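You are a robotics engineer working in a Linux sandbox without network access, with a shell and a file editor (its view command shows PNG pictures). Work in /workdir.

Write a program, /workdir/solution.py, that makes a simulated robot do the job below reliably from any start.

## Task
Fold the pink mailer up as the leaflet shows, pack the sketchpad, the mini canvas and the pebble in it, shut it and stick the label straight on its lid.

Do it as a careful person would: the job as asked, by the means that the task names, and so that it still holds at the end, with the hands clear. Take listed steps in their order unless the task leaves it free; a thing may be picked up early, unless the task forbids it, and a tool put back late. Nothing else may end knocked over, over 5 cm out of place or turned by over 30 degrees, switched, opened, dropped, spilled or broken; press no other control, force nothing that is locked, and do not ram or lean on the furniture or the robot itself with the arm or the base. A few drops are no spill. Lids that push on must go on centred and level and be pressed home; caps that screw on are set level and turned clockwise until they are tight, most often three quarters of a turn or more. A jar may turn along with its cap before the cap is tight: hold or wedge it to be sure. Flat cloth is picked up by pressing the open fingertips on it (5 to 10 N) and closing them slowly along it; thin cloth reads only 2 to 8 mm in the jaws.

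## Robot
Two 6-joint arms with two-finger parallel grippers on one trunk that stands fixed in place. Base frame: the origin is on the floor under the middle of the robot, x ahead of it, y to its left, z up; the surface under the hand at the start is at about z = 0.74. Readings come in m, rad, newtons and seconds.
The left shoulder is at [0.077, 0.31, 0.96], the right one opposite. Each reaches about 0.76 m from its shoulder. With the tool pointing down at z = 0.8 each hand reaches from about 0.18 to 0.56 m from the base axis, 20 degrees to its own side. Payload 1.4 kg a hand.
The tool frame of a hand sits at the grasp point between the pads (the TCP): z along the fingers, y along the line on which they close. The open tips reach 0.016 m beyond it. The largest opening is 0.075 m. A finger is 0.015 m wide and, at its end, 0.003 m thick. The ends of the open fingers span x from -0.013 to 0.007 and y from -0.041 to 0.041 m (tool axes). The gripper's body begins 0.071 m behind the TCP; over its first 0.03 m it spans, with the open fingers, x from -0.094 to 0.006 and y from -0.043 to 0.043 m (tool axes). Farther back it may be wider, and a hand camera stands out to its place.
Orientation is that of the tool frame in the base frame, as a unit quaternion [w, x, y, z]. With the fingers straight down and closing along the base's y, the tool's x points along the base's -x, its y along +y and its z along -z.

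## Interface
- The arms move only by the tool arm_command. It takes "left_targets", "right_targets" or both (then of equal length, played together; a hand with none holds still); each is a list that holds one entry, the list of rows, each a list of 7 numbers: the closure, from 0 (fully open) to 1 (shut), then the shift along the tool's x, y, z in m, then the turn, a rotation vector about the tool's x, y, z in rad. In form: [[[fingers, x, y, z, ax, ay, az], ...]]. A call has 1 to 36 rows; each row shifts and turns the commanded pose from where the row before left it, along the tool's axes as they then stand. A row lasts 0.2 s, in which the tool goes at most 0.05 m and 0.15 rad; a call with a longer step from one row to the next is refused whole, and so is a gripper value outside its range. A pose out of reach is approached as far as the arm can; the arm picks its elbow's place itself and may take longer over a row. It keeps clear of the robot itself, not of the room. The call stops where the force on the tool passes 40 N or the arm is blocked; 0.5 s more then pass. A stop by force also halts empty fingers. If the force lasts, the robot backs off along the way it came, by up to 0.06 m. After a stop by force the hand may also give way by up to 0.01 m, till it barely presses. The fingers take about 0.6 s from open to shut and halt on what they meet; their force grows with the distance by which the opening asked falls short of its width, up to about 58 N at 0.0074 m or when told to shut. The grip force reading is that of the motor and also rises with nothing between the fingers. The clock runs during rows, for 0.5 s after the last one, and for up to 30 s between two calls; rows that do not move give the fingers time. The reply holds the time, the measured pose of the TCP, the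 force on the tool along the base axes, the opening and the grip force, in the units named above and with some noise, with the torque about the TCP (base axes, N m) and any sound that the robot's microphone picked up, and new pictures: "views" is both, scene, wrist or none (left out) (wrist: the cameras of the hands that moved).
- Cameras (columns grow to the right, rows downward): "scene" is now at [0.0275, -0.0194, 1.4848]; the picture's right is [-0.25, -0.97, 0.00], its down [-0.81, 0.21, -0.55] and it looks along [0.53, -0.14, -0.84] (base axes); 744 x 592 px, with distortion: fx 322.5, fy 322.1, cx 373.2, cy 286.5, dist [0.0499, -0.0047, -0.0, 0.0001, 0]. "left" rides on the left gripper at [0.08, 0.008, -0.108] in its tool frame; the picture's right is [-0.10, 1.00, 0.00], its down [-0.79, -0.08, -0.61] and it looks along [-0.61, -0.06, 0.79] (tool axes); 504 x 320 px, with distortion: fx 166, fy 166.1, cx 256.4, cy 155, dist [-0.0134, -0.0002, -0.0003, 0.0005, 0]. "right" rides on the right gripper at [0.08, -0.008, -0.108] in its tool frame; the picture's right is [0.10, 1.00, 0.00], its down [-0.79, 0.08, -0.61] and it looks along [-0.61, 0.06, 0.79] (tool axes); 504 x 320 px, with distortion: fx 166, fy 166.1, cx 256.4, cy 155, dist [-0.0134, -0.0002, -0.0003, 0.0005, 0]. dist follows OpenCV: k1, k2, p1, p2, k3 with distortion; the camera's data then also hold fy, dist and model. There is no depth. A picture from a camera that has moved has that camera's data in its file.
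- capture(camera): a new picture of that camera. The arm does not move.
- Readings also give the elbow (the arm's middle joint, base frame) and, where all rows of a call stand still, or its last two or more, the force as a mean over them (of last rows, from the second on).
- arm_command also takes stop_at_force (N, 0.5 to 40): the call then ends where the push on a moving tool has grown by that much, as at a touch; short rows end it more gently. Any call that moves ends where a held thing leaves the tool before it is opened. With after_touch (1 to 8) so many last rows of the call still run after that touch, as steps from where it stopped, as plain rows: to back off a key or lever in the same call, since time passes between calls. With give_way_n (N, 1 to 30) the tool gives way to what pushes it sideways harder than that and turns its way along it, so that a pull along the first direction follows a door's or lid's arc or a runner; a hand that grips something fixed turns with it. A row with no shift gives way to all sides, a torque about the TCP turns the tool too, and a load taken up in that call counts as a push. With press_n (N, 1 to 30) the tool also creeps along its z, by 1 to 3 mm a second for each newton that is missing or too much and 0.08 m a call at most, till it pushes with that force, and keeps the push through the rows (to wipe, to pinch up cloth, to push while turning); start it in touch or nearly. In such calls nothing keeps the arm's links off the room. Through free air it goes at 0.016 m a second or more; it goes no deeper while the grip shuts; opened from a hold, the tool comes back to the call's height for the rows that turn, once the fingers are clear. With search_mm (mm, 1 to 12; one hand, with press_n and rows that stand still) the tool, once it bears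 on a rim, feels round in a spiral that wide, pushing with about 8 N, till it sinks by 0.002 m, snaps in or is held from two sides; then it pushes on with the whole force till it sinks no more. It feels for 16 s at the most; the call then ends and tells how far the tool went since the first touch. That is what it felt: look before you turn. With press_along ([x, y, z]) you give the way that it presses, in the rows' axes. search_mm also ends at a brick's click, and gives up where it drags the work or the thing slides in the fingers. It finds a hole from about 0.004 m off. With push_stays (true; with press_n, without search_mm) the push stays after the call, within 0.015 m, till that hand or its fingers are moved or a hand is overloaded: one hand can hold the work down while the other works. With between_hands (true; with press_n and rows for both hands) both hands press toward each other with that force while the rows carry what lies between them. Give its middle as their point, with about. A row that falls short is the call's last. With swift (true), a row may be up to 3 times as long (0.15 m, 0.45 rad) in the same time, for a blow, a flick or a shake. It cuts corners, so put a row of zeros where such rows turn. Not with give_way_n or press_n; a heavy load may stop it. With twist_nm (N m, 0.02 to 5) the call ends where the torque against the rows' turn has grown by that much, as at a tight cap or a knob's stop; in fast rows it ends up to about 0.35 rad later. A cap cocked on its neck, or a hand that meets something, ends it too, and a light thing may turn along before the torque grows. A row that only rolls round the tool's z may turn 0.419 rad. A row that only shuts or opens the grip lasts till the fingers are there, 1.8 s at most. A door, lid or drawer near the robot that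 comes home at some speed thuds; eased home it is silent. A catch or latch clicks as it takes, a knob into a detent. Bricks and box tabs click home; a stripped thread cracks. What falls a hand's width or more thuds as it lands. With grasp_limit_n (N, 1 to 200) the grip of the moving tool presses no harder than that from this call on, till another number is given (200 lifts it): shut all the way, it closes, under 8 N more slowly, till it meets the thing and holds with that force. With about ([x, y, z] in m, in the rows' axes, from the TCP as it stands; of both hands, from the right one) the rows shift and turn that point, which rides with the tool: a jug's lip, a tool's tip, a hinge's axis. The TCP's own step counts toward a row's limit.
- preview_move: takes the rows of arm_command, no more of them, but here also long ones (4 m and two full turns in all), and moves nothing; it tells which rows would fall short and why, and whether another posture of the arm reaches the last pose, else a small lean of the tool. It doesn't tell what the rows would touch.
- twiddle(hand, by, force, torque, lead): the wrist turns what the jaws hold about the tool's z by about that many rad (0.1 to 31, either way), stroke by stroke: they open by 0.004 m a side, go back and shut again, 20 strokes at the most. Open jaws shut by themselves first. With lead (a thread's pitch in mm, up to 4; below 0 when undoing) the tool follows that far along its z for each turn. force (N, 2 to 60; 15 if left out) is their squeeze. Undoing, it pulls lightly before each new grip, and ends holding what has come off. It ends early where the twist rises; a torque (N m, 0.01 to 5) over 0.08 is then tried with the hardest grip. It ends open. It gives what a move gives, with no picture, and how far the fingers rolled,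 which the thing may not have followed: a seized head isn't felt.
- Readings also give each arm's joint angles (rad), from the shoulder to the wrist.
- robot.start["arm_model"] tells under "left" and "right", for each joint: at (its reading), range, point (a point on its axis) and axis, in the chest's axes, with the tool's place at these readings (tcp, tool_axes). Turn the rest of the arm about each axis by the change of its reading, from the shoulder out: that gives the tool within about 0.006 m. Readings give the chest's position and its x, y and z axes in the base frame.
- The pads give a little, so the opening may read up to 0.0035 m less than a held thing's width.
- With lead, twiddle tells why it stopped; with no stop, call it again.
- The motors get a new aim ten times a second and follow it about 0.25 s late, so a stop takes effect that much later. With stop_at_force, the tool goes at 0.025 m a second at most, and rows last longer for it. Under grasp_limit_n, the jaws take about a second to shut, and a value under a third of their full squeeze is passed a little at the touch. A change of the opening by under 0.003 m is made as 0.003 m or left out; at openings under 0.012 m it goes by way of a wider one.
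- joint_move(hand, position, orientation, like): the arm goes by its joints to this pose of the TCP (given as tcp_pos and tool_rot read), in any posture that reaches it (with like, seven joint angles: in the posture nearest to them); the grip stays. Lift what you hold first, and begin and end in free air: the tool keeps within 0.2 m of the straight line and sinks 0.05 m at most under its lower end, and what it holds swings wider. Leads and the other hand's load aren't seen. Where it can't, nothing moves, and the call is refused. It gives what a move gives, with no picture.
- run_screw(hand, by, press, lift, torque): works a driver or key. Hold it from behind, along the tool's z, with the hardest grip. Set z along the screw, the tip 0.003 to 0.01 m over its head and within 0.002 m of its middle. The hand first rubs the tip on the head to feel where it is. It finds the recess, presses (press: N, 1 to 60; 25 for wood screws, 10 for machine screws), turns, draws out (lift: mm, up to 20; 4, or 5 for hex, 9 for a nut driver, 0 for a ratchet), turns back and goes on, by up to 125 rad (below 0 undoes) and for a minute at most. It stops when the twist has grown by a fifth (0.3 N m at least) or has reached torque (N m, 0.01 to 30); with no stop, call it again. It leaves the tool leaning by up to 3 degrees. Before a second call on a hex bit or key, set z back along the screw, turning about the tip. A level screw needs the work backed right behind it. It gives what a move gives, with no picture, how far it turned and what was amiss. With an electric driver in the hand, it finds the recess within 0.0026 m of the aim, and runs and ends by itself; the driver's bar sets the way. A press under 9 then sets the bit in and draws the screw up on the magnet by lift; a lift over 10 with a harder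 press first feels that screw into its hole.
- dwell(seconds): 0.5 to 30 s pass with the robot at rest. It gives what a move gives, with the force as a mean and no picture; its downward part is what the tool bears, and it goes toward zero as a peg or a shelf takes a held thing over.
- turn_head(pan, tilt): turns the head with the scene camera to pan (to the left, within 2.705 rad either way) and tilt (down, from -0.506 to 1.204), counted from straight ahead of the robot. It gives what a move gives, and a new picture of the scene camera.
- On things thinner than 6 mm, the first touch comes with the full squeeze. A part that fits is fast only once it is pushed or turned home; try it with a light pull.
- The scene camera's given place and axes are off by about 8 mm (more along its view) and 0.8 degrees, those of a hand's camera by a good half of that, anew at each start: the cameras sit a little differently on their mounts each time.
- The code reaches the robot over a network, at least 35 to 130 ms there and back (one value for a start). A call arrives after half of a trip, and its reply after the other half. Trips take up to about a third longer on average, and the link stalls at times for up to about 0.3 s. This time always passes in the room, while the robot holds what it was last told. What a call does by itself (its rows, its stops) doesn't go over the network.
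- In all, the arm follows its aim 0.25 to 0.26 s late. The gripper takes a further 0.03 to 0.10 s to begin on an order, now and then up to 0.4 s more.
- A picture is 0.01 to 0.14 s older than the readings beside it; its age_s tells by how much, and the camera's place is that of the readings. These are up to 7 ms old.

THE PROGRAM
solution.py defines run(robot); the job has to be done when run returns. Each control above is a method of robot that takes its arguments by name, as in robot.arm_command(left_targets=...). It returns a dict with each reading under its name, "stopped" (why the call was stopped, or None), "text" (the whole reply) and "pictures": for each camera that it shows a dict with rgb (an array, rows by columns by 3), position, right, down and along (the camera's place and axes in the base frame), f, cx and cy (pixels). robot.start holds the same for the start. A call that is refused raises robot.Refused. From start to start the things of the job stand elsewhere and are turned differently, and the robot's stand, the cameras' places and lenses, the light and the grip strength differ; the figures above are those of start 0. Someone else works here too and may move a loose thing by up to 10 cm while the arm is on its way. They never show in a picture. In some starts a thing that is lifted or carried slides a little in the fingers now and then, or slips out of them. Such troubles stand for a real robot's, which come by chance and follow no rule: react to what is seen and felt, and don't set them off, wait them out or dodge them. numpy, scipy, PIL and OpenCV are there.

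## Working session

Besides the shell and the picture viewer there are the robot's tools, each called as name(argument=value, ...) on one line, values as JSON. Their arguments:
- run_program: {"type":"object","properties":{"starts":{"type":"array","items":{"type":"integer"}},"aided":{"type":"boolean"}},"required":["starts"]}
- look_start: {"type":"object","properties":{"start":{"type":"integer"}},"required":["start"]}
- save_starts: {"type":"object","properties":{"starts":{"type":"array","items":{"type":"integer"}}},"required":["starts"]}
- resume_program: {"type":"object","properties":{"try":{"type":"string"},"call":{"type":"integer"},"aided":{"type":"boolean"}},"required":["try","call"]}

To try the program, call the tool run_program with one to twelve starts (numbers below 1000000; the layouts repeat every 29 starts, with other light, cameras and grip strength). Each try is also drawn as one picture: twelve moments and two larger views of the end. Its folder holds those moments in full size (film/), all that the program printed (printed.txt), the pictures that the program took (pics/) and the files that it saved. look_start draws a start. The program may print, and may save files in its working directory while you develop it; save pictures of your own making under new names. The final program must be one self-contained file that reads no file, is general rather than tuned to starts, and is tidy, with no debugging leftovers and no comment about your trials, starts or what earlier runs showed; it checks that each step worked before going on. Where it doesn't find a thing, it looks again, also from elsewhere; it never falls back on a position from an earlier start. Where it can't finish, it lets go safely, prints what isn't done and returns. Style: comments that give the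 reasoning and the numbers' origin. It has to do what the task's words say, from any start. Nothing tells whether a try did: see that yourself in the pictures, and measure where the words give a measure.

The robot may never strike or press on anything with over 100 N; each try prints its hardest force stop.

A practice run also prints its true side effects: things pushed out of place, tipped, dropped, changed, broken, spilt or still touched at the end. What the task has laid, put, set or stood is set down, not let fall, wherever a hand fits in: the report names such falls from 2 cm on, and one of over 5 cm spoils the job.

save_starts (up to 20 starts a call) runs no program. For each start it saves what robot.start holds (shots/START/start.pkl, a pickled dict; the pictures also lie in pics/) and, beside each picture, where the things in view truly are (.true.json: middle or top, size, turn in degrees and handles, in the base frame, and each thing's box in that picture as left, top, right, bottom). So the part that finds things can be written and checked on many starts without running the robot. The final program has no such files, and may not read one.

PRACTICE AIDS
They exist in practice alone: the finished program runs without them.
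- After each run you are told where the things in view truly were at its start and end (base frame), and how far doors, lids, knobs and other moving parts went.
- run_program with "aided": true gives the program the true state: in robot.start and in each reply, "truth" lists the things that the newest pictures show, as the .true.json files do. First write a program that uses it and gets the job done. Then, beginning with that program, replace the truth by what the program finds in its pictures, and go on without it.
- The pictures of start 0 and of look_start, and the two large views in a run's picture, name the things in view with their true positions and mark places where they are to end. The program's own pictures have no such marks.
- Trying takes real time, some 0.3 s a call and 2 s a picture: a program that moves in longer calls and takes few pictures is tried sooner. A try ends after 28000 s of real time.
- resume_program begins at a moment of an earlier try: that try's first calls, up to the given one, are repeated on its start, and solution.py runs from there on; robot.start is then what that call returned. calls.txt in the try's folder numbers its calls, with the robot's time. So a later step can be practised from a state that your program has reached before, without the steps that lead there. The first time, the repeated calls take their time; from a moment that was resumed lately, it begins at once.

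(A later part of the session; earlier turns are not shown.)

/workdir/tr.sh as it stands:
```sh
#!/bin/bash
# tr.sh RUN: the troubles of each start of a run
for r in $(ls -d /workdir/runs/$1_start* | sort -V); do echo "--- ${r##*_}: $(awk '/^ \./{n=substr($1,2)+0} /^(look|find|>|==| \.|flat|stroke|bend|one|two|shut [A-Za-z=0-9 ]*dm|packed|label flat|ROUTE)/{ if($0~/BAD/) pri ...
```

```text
truly, parts that move: pink mailer left front ear turns from 90 (shut) to 0 (open) degrees: -0 at the start, -0 to 166.8 on the way, 89.5 at the end; pink mailer left wall top turns from 90 (shut) to 0 (open) degrees: 0 at the start, -0.4 to 98.8 on the way, 80.5 at the end; pink mailer left outer wall turns from 90 (shut) to 0 (open) degrees: -0 at the start, -0.1 to 90.2 on the way, 89.6 at the end; pink mailer left inner wall turns from 90 (shut) to 0 (open) degrees: 0 at the start, 0 to 111.6 on the way, 98.7 at the end; pink mailer front wall turns from 90 (shut) to 0 (open) degrees: 0 at the start, 0 to 92.3 on the way, 89.4 at the end; pink mailer left back ear turns from 90 (shut) to 0 (open) degrees: 0 at the start, 0 to 168 on the way, 89.5 at the end; pink mailer right front ear turns from 90 (shut) to 0 (open) degrees: -0 at the start, -0 to 163.9 on the way, 89.5 at the end; pink mailer back wall turns from 90 (shut) to 0 (open) degrees: -0 at the start, -0.3 to 91.2 on the way, 90.8 at the end

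start 37: the program ran to its end; ended at 905 s after 463 calls; force stops 0; side effects: none; picture: runs/082_start37/film.png
truly, at the start (base frame, m): pink mailer middle [0.437, -0.142, 0.741], turned -110.0 degrees; sketchpad middle [0.415, 0.313, 0.754], turned -21.0 degrees; pink mailer inside top [0.441, -0.144, 0.743], turned -110.0 degrees; mini canvas middle [0.505, 0.324, 0.754], turned -105.0 degrees; pebble middle [0.479, 0.248, 0.755], turned 71.0 degrees; label middle [0.616, 0.243, 0.821], turned -109.0 degrees; pink mailer front wall middle [0.352, -0.111, 0.741], turned to 0.0 degrees (shut 90.0, open 0.0); pink mailer left front ear middle [0.394, -0.002, 0.741], turned to -0.0 degrees (shut 90.0, open 0.0); pink mailer right front ear middle [0.313, -0.22, 0.741], turned to -0.0 degrees (shut 90.0, open 0.0); pink mailer left outer wall middle [0.48, -0.025, 0.741], turned to -0.0 degrees (shut 90.0, open 0.0); pink mailer right outer wall middle [0.394, -0.26, 0.741], turned to -0.0 degrees (shut 90.0, open 0.0); pink mailer left wall top middle [0.493, 0.008, 0.741], turned to 0.0 degrees (shut 90.0, open 0.0); pink mailer right wall top middle [0.382, -0.292, 0.741], turned to 0.0 degrees (shut 90.0, open 0.0); pink mailer left inner wall middle [0.504, 0.04, 0.741], turned to 0.0 degrees (shut 90.0, open 0.0); pink mailer back wall middle [0.522, -0.174, 0.741], turned to -0.0 degrees (shut 90.0, open 0.0); pink mailer right inner wall middle [0.37, -0.324, 0.741], turned to 0.0 degrees (shut 90.0, open 0.0)
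truly, at the end (base frame, m): label middle [0.381, -0.115, 0.804], turned -110.0 degrees; folded white t-shirt middle [0.437, -0.62, 0.771], turned -89.0 degrees; folded teal t-shirt middle [0.447, -0.616, 0.75], turned -91.0 degrees; pink mailer right wall top middle [0.366, -0.187, 0.805], turned to 82.7 degrees (shut 90.0, open 0.0); pink mailer right outer wall middle [0.365, -0.19, 0.773], turned to 89.6 degrees (shut 90.0, open 0.0); pink mailer right inner wall middle [0.367, -0.183, 0.774], turned to 96.6 degrees (shut 90.0, open 0.0)
truly, parts that move: pink mailer front wall turns from 90 (shut) to 0 (open) degrees: 0 at the start, -0.5 to 92.3 on the way, 89.3 at the end; pink mailer left front ear turns from 90 (shut) to 0 (open) degrees: -0 at the start, -0 to 168.1 on the way, 89.5 at the end; pink mailer right front ear turns from 90 (shut) to 0 (open) degrees: -0 at the start, -0 to 165.8 on the way, 89.5 at the end; pink mailer left outer wall turns from 90 (shut) to 0 (open) degrees: -0 at the start, -0.1 to 90.3 on the way, 89.6 at the end; pink mailer right outer wall turns from 90 (shut) to 0 (open) degrees: -0 at the start, -0.1 to 90.3 on the way, 89.6 at the end; pink mailer left wall top turns from 90 (shut) to 0 (open) degrees: 0 at the start, -0.5 to 107.5 on the way, 92.4 at the end; pink mailer right wall top turns from 90 (shut) to 0 (open) degrees: 0 at the start, -0.4 to 98.1 on the way, 82.7 at the end; pink mailer left inner wall turns from 90 (shut) to 0 (open) degrees: 0 at the start, 0 to 99.7 on the way, 87 at the end

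start 38: the program ran to its end; ended at 948 s after 474 calls; force stops 0; side effects: none; picture: runs/082_start38/film.png
truly, at the start (base frame, m): pink mailer middle [0.468, -0.22, 0.741], turned -129.0 degrees; sketchpad middle [0.395, 0.165, 0.754], turned -13.0 degrees; pink mailer inside top [0.471, -0.222, 0.743], turned -129.0 degrees; mini canvas middle [0.484, 0.188, 0.754], turned -97.0 degrees; pebble middle [0.468, 0.11, 0.755], turned 79.0 degrees; label middle [0.604, 0.124, 0.821], turned -101.0 degrees; pink mailer right front ear middle [0.326, -0.253, 0.741], turned to -0.0 degrees (shut 90.0, open 0.0); pink mailer front wall middle [0.398, -0.163, 0.741], turned to 0.0 degrees (shut 90.0, open 0.0); pink mailer right outer wall middle [0.389, -0.317, 0.741], turned to -0.0 degrees (shut 90.0, open 0.0); pink mailer right wall top middle [0.367, -0.344, 0.741], turned to 0.0 degrees (shut 90.0, open 0.0); pink mailer right inner wall middle [0.345, -0.37, 0.741], turned to 0.0 degrees (shut 90.0, open 0.0); pink mailer left front ear middle [0.473, -0.074, 0.741], turned to -0.0 degrees (shut 90.0, open 0.0); pink mailer right back ear middle [0.464, -0.366, 0.741], turned to 0.0 degrees (shut 90.0, open 0.0); pink mailer back wall middle [0.539, -0.277, 0.741], turned to -0.0 degrees (shut 90.0, open 0.0); pink mailer left outer wall middle [0.547, -0.123, 0.741], turned to -0.0 degrees (shut 90.0, open 0.0); pink mailer left wall top middle [0.569, -0.096, 0.741], turned to 0.0 degrees (shut 90.0, open 0.0)
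truly, at the end (base frame, m): label middle [0.4, -0.114, 0.804], turned -110.0 degrees; folded white t-shirt middle [0.437, -0.67, 0.771], turned -89.0 degrees; folded teal t-shirt middle [0.447, -0.666, 0.75], turned -91.0 degrees; pink mailer right wall top middle [0.386, -0.185, 0.805], turned to 88.1 degrees (shut 90.0, open 0.0); pink mailer right outer wall middle [0.385, -0.188, 0.773], turned to 89.6 degrees (shut 90.0, open 0.0); pink mailer right inner wall middle [0.387, -0.182, 0.774], turned to 91.3 degrees (shut 90.0, open 0.0)
truly, parts that move: pink mailer right front ear turns from 90 (shut) to 0 (open) degrees: -0 at the start, -0 to 163.2 on the way, 89.5 at the end; pink mailer front wall turns from 90 (shut) to 0 (open) degrees: 0 at the start, -1.4 to 92.3 on the way, 89.3 at the end; pink mailer right outer wall turns from 90 (shut) to 0 (open) degrees: -0 at the start, -0.1 to 89.8 on the way, 89.6 at the end; pink mailer right wall top turns from 90 (shut) to 0 (open) degrees: 0 at the start, -0.6 to 98.1 on the way, 88.1 at the end; pink mailer right inner wall turns from 90 (shut) to 0 (open) degrees: 0 at the start, 0 to 106.5 on the way, 91.3 at the end; pink mailer left front ear turns from 90 (shut) to 0 (open) degrees: -0 at the start, -0 to 156.7 on the way, 89.5 at the end; pink mailer right back ear turns from 90 (shut) to 0 (open) degrees: 0 at the start, 0 to 166.7 on the way, 89.5 at the end; pink mailer back wall turns from 90 (shut) to 0 (open) degrees: -0 at the start, -0.3 to 92.3 on the way, 90.9 at the end

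start 43: the program ran to its end; ended at 990 s after 488 calls; force stops 0; side effects: none; picture: runs/082_start43/film.png
truly, at the start (base frame, m): pink mailer middle [0.455, -0.225, 0.741], turned -140.0 degrees; sketchpad middle [0.396, 0.176, 0.754], turned -9.0 degrees; pink mailer inside top [0.458, -0.228, 0.743], turned -140.0 degrees; mini canvas middle [0.483, 0.206, 0.754], turned -93.0 degrees; pebble middle [0.473, 0.127, 0.755], turned 83.0 degrees; label middle [0.607, 0.151, 0.821], turned -97.0 degrees; pink mailer front wall middle [0.397, -0.156, 0.741], turned to 0.0 degrees (shut 90.0, open 0.0); pink mailer right front ear middle [0.309, -0.231, 0.741], turned to -0.0 degrees (shut 90.0, open 0.0); pink mailer right outer wall middle [0.359, -0.305, 0.741], turned to -0.0 degrees (shut 90.0, open 0.0); small grey board middle [0.537, 0.159, 0.743], turned -97.0 degrees; pink mailer left front ear middle [0.487, -0.082, 0.741], turned to -0.0 degrees (shut 90.0, open 0.0); pink mailer right wall top middle [0.333, -0.328, 0.741], turned to 0.0 degrees (shut 90.0, open 0.0); pink mailer right inner wall middle [0.306, -0.35, 0.741], turned to 0.0 degrees (shut 90.0, open 0.0); pink mailer left outer wall middle [0.551, -0.145, 0.741], turned to -0.0 degrees (shut 90.0, open 0.0); pink mailer right back ear middle [0.423, -0.368, 0.741], turned to 0.0 degrees (shut 90.0, open 0.0); pink mailer back wall middle [0.513, -0.294, 0.741], turned to -0.0 degrees (shut 90.0, open 0.0)
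truly, at the end (base frame, m): label middle [0.376, -0.116, 0.804], turned -118.0 degrees; folded white t-shirt middle [0.387, -0.72, 0.771], turned -89.0 degrees; folded teal t-shirt middle [0.397, -0.715, 0.75], turned -91.0 degrees; pink mailer right wall top middle [0.352, -0.183, 0.804], turned to 92.0 degrees (shut 90.0, open 0.0); pink mailer right outer wall middle [0.35, -0.186, 0.773], turned to 89.6 degrees (shut 90.0, open 0.0); pink mailer right inner wall middle [0.353, -0.179, 0.773], turned to 87.3 degrees (shut 90.0, open 0.0)
truly, parts that move: pink mailer front wall turns from 90 (shut) to 0 (open) degrees: 0 at the start, -0.6 to 92.2 on the way, 89.4 at the end; pink mailer right front ear turns from 90 (shut) to 0 (open) degrees: -0 at the start, -0 to 168 on the way, 89.5 at the end; pink mailer right outer wall turns from 90 (shut) to 0 (open) degrees: -0 at the start, -0.1 to 90.2 on the way, 89.6 at the end; pink mailer left front ear turns from 90 (shut) to 0 (open) degrees: -0 at the start, -0 to 165 on the way, 89.5 at the end; pink mailer right wall top turns from 90 (shut) to 0 (open) degrees: 0 at the start, -0.7 to 99.4 on the way, 92 at the end; pink mailer right inner wall turns from 90 (shut) to 0 (open) degrees: 0 at the start, 0 to 104 on the way, 87.3 at the end; pink mailer left outer wall turns from 90 (shut) to 0 (open) degrees: -0 at the start, -0.2 to 90.3 on the way, 89.6 at the end; pink mailer right back ear turns from 90 (shut) to 0 (open) degrees: 0 at the start, 0 to 167.9 on the way, 89.5 at the end

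start 44: the program ran to its end; ended at 1228 s after 583 calls; force stops 0; side effects: mailer flap is still touched; picture: runs/082_start44/film.png
truly, at the start (base frame, m): pink mailer middle [0.407, -0.386, 0.741], turned -49.0 degrees; sketchpad middle [0.383, -0.055, 0.754], turned 70.0 degrees; pink mailer inside top [0.41, -0.383, 0.743], turned -49.0 degrees; mini canvas middle [0.37, 0.035, 0.754], turned -14.0 degrees; pebble middle [0.446, 0.011, 0.755], turned 162.0 degrees; label middle [0.449, 0.147, 0.821], turned -18.0 degrees; pink mailer left front ear middle [0.263, -0.358, 0.741], turned to -0.0 degrees (shut 90.0, open 0.0); pink mailer front wall middle [0.339, -0.446, 0.741], turned to 0.0 degrees (shut 90.0, open 0.0); pink mailer left outer wall middle [0.324, -0.292, 0.741], turned to -0.0 degrees (shut 90.0, open 0.0); pink mailer left wall top middle [0.301, -0.266, 0.741], turned to 0.0 degrees (shut 90.0, open 0.0); pink mailer left inner wall middle [0.278, -0.24, 0.741], turned to 0.0 degrees (shut 90.0, open 0.0); pink mailer left back ear middle [0.397, -0.24, 0.741], turned to 0.0 degrees (shut 90.0, open 0.0); pink mailer back wall middle [0.475, -0.326, 0.741], turned to -0.0 degrees (shut 90.0, open 0.0); pink mailer right front ear middle [0.417, -0.532, 0.741], turned to -0.0 degrees (shut 90.0, open 0.0); pink mailer right outer wall middle [0.49, -0.48, 0.741], turned to -0.0 degrees (shut 90.0, open 0.0); label feeder middle [0.461, 0.186, 0.783], turned -18.0 degrees
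truly, at the end (base frame, m): pink mailer middle [0.472, -0.255, 0.741], turned -103.0 degrees; sketchpad middle [0.489, -0.229, 0.751], turned 78.0 degrees; mini canvas middle [0.494, -0.297, 0.751], turned -13.0 degrees; pebble middle [0.443, -0.285, 0.752], turned 178.0 degrees; label middle [0.449, 0.147, 0.821], turned -18.0 degrees; pink mailer tuck flap middle [0.414, -0.242, 0.848], turned to 75.8 degrees (shut 90.0, open 0.0); pink mailer lid middle [0.481, -0.257, 0.836], turned to 56.0 degrees (shut 90.0, open 0.0); pink mailer right lid wing middle [0.45, -0.335, 0.816], turned to 88.2 degrees (shut 90.0, open 0.0); pink mailer right wall top middle [0.452, -0.343, 0.805], turned to 85.8 degrees (shut 90.0, open 0.0); pink mailer front wall middle [0.414, -0.242, 0.773], turned to 89.7 degrees (shut 90.0, open 0.0); pink mailer right inner wall middle [0.453, -0.339, 0.774], turned to 93.6 degrees (shut 90.0, open 0.0); pink mailer right outer wall middle [0.451, -0.346, 0.773], turned to 89.6 degrees (shut 90.0, open 0.0); pink mailer left lid wing middle [0.487, -0.174, 0.816], turned to 88.4 degrees (shut 90.0, open 0.0); pink mailer back wall middle [0.529, -0.268, 0.773], turned to 91.1 degrees (shut 90.0, open 0.0); pink mailer left wall top middle [0.492, -0.167, 0.805], turned to 84.8 degrees (shut 90.0, open 0.0); pink mailer left front ear middle [0.46, -0.16, 0.772], turned to 89.5 degrees (shut 90.0, open 0.0)
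truly, parts that move: pink mailer left front ear turns from 90 (shut) to 0 (open) degrees: -0 at the start, -0 to 167.3 on the way, 89.5 at the end; pink mailer front wall turns from 90 (shut) to 0 (open) degrees: 0 at the start, 0 to 92.3 on the way, 89.7 at the end; pink mailer left outer wall turns from 90 (shut) to 0 (open) degrees: -0 at the start, -0.1 to 90.3 on the way, 89.6 at the end; pink mailer left wall top turns from 90 (shut) to 0 (open) degrees: 0 at the start, -0.6 to 97.6 on the way, 84.8 at the end; pink mailer left inner wall turns from 90 (shut) to 0 (open) degrees: 0 at the start, 0 to 110.4 on the way, 94.6 at the end; pink mailer left back ear turns from 90 (shut) to 0 (open) degrees: 0 at the start, 0 to 167.8 on the way, 89.5 at the end; pink mailer back wall turns from 90 (shut) to 0 (open) degrees: -0 at the start, -0.4 to 92.3 on the way, 91.1 at the end; pink mailer right front ear turns from 90 (shut) to 0 (open) degrees: -0 at the start, -0 to 166.9 on the way, 89.5 at the end

start 45: the program ran to its end; ended at 997 s after 478 calls; force stops 0; side effects: none; picture: runs/082_start45/film.png
truly, at the start (base frame, m): pink mailer middle [0.359, -0.223, 0.741], turned -56.0 degrees; sketchpad middle [0.542, 0.177, 0.754], turned -163.0 degrees; pink mailer inside top [0.362, -0.221, 0.743], turned -56.0 degrees; mini canvas middle [0.477, 0.113, 0.754], turned 113.0 degrees; pebble middle [0.451, 0.189, 0.755], turned -71.0 degrees; label middle [0.34, 0.109, 0.821], turned 109.0 degrees; pink mailer left outer wall middle [0.288, -0.12, 0.741], turned to -0.0 degrees (shut 90.0, open 0.0); pink mailer back wall middle [0.434, -0.172, 0.741], turned to -0.0 degrees (shut 90.0, open 0.0); pink mailer front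 wall middle [0.284, -0.274, 0.741], turned to 0.0 degrees (shut 90.0, open 0.0); pink mailer left back ear middle [0.367, -0.077, 0.741], turned to 0.0 degrees (shut 90.0, open 0.0); pink mailer left wall top middle [0.269, -0.091, 0.741], turned to 0.0 degrees (shut 90.0, open 0.0); pink mailer left front ear middle [0.22, -0.178, 0.741], turned to -0.0 degrees (shut 90.0, open 0.0); pink mailer left inner wall middle [0.249, -0.063, 0.741], turned to 0.0 degrees (shut 90.0, open 0.0); pink mailer right outer wall middle [0.429, -0.327, 0.741], turned to -0.0 degrees (shut 90.0, open 0.0); pink mailer right back ear middle [0.498, -0.269, 0.741], turned to 0.0 degrees (shut 90.0, open 0.0); pink mailer lid middle [0.507, -0.122, 0.741], turned to -0.0 degrees (shut 90.0, open 0.0)
truly, at the end (base frame, m): label middle [0.407, -0.131, 0.804], turned 85.0 degrees; folded white t-shirt middle [0.337, -0.72, 0.771], turned -89.0 degrees; folded teal t-shirt middle [0.347, -0.716, 0.75], turned -91.0 degrees; pink mailer right wall top middle [0.401, -0.203, 0.805], turned to 87.1 degrees (shut 90.0, open 0.0); pink mailer right outer wall middle [0.401, -0.206, 0.773], turned to 89.6 degrees (shut 90.0, open 0.0); pink mailer right inner wall middle [0.402, -0.199, 0.774], turned to 92.3 degrees (shut 90.0, open 0.0)
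truly, parts that move: pink mailer left outer wall turns from 90 (shut) to 0 (open) degrees: -0 at the start, -0.2 to 90.4 on the way, 89.6 at the end; pink mailer back wall turns from 90 (shut) to 0 (open) degrees: -0 at the start, -0.3 to 92.3 on the way, 90.8 at the end; pink mailer front wall turns from 90 (shut) to 0 (open) degrees: 0 at the start, -1.3 to 92.3 on the way, 89.3 at the end; pink mailer left back ear turns from 90 (shut) to 0 (open) degrees: 0 at the start, 0 to 167.7 on the way, 89.5 at the end; pink mailer left wall top turns from 90 (shut) to 0 (open) degrees: 0 at the start, -0.5 to 106.9 on the way, 87.2 at the end; pink mailer left front ear turns from 90 (shut) to 0 (open) degrees: -0 at the start, -0 to 167 on the way, 89.5 at the end; pink mailer left inner wall turns from 90 (shut) to 0 (open) degrees: 0 at the start, 0 to 110.4 on the way, 92.2 at the end; pink mailer right outer wall turns from 90 (shut) to 0 (open) degrees: -0 at the start, -0.3 to 90.1 on the way, 89.6 at the end
```

```bash
cd /workdir; cp -r src src_082; W=70 ./tr.sh 082 | cut -c1-620
```

```text
--- start29: R-7@213; 434 the label is 4 mm from its place and turned by -6 degrees; 437 done; 
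--- start31: 183 locking the left side: the ear is not in the jaws; S(roll_side)@243; BAD@248; 248 locking the left side: the mailer is not as it was thought to be; R-7@330; 553 the label is 8 mm from its place and turned by -3 degrees; 556 done; 
--- start32: 207 locking the left side: no room to roll side: out of reach; R-8@288; S(hold_there)@406; 524 the label is 2 mm from its place and turned by 3 degrees; 527 done; 
--- start33: S(close_at)@150; S(bring_there)@150; BAD@208; 208 locking the left side: the mailer is not as it was thought to be; S(close_at)@223; 223 locking the left side: no room to bring there: the table's edge; S(close_at)@228; 228 locking the left side: no room to bring there: out of reach; S(close_at)@233; 233 locking the left side: no room to bring there: the table's edge; S(close_at)@238; 238 locking the left side: no room to bring there: the table's edge; 243 not done: stuck at locking the left side; 
--- start34: R-7@217; R-15@362; 450 the label is 5 mm from its place and turned by -3 degrees; 453 done; 
--- start35: R-8@252; 322 packing the sketchpad: stopped in row 27 (left hand): the held thing l; 341 packing the sketchpad: the sketchpad is not in the jaws; R-11@424; 474 shutting the lid: the tuck flap has slipped from the jaws; 485 shutting the lid: the tuck flap has slipped from the jaws; 496 shutting the lid: the tuck flap has slipped from the jaws; 507 shutting the lid: the tuck flap has slipped from the jaws; 
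--- start36: R-8@222; R-5@358; 446 the label is 2 mm from its place and turned by -4 degrees; 449 done; 
--- start37: 51 creasing the blank: stopped in row 13 (right hand): the arm was blocke; R-8@231; 460 the label is 4 mm from its place and turned by -4 degrees; 463 done; 
--- start38: S(roll_side)@226; 471 the label is 5 mm from its place and turned by -3 degrees; 474 done; 
--- start43: 17 creasing the blank: stopped in row 13 (right hand): the arm was blocke; R-5@264; 485 the label is 4 mm from its place and turned by -3 degrees; 488 done; 
--- start44: 18 creasing the blank: stopped in row 11 (right hand): the arm was blocke; 221 locking the left side: the finger has slipped off the front ear; R-9@301; 549 shutting the lid: the tuck flap would land outside; 560 shutting the lid: the tuck flap has slipped from the jaws; 571 shutting the lid: the tuck flap has slipped from the jaws; 582 shutting the lid: the tuck flap has slipped from the jaws; 
--- start45: R-8@244; 475 the label is 4 mm from its place and turned by 2 degrees; 478 done; 
```

```bash
cd /workdir && ls && wc -l src/*.py
```

```text
__pycache__
an1.py
an2.py
an3.py
an4.py
an5.py
an6.py
an7.py
an8.py
an9.py
avg.npy
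cams.pkl
chart.png
coll.pkl
d.sh
dry
dry.py
dryall.sh
e.py
ed.py
errs.pkl
exp.py
exp_030.py
exp_051.py
f10.py
f11.py
f2.py
f3.py
f4.py
f5.py
f6.py
f7.py
f8.py
f9.py
feas.py
fits.pkl
gen_prev.py
lab.py
last.py
lg.sh
log.txt
look167.jpg
look175.jpg
look178.jpg
look187.jpg
look189.jpg
look198.jpg
look200.jpg
look205.jpg
look216.jpg
look235.jpg
m1.png
m2.png
marks.pkl
mk.py
mkset.py
montage.py
pics
prev.pkl
prev_data.py
rec.pkl
runs
shots
solution.py
src
src_050
src_064
src_067
src_068
src_072
src_077
src_079
src_080
src_082
start0
t1.py
t10.py
t11.py
t12.py
t13.py
t14.py
t15.py
t2.py
t3.py
t4.py
t5.py
t6.py
t7.py
t8.py
t9.py
topview.py
tr.sh
trace.pkl
vis.py
   253 src/desk.py
   118 src/dev.py
   441 src/fold.py
   166 src/kin.py
   152 src/label.py
   102 src/main.py
   133 src/model.py
   486 src/motion.py
   166 src/pack.py
   202 src/place.py
   211 src/shut.py
   337 src/sight.py
  2767 total
```

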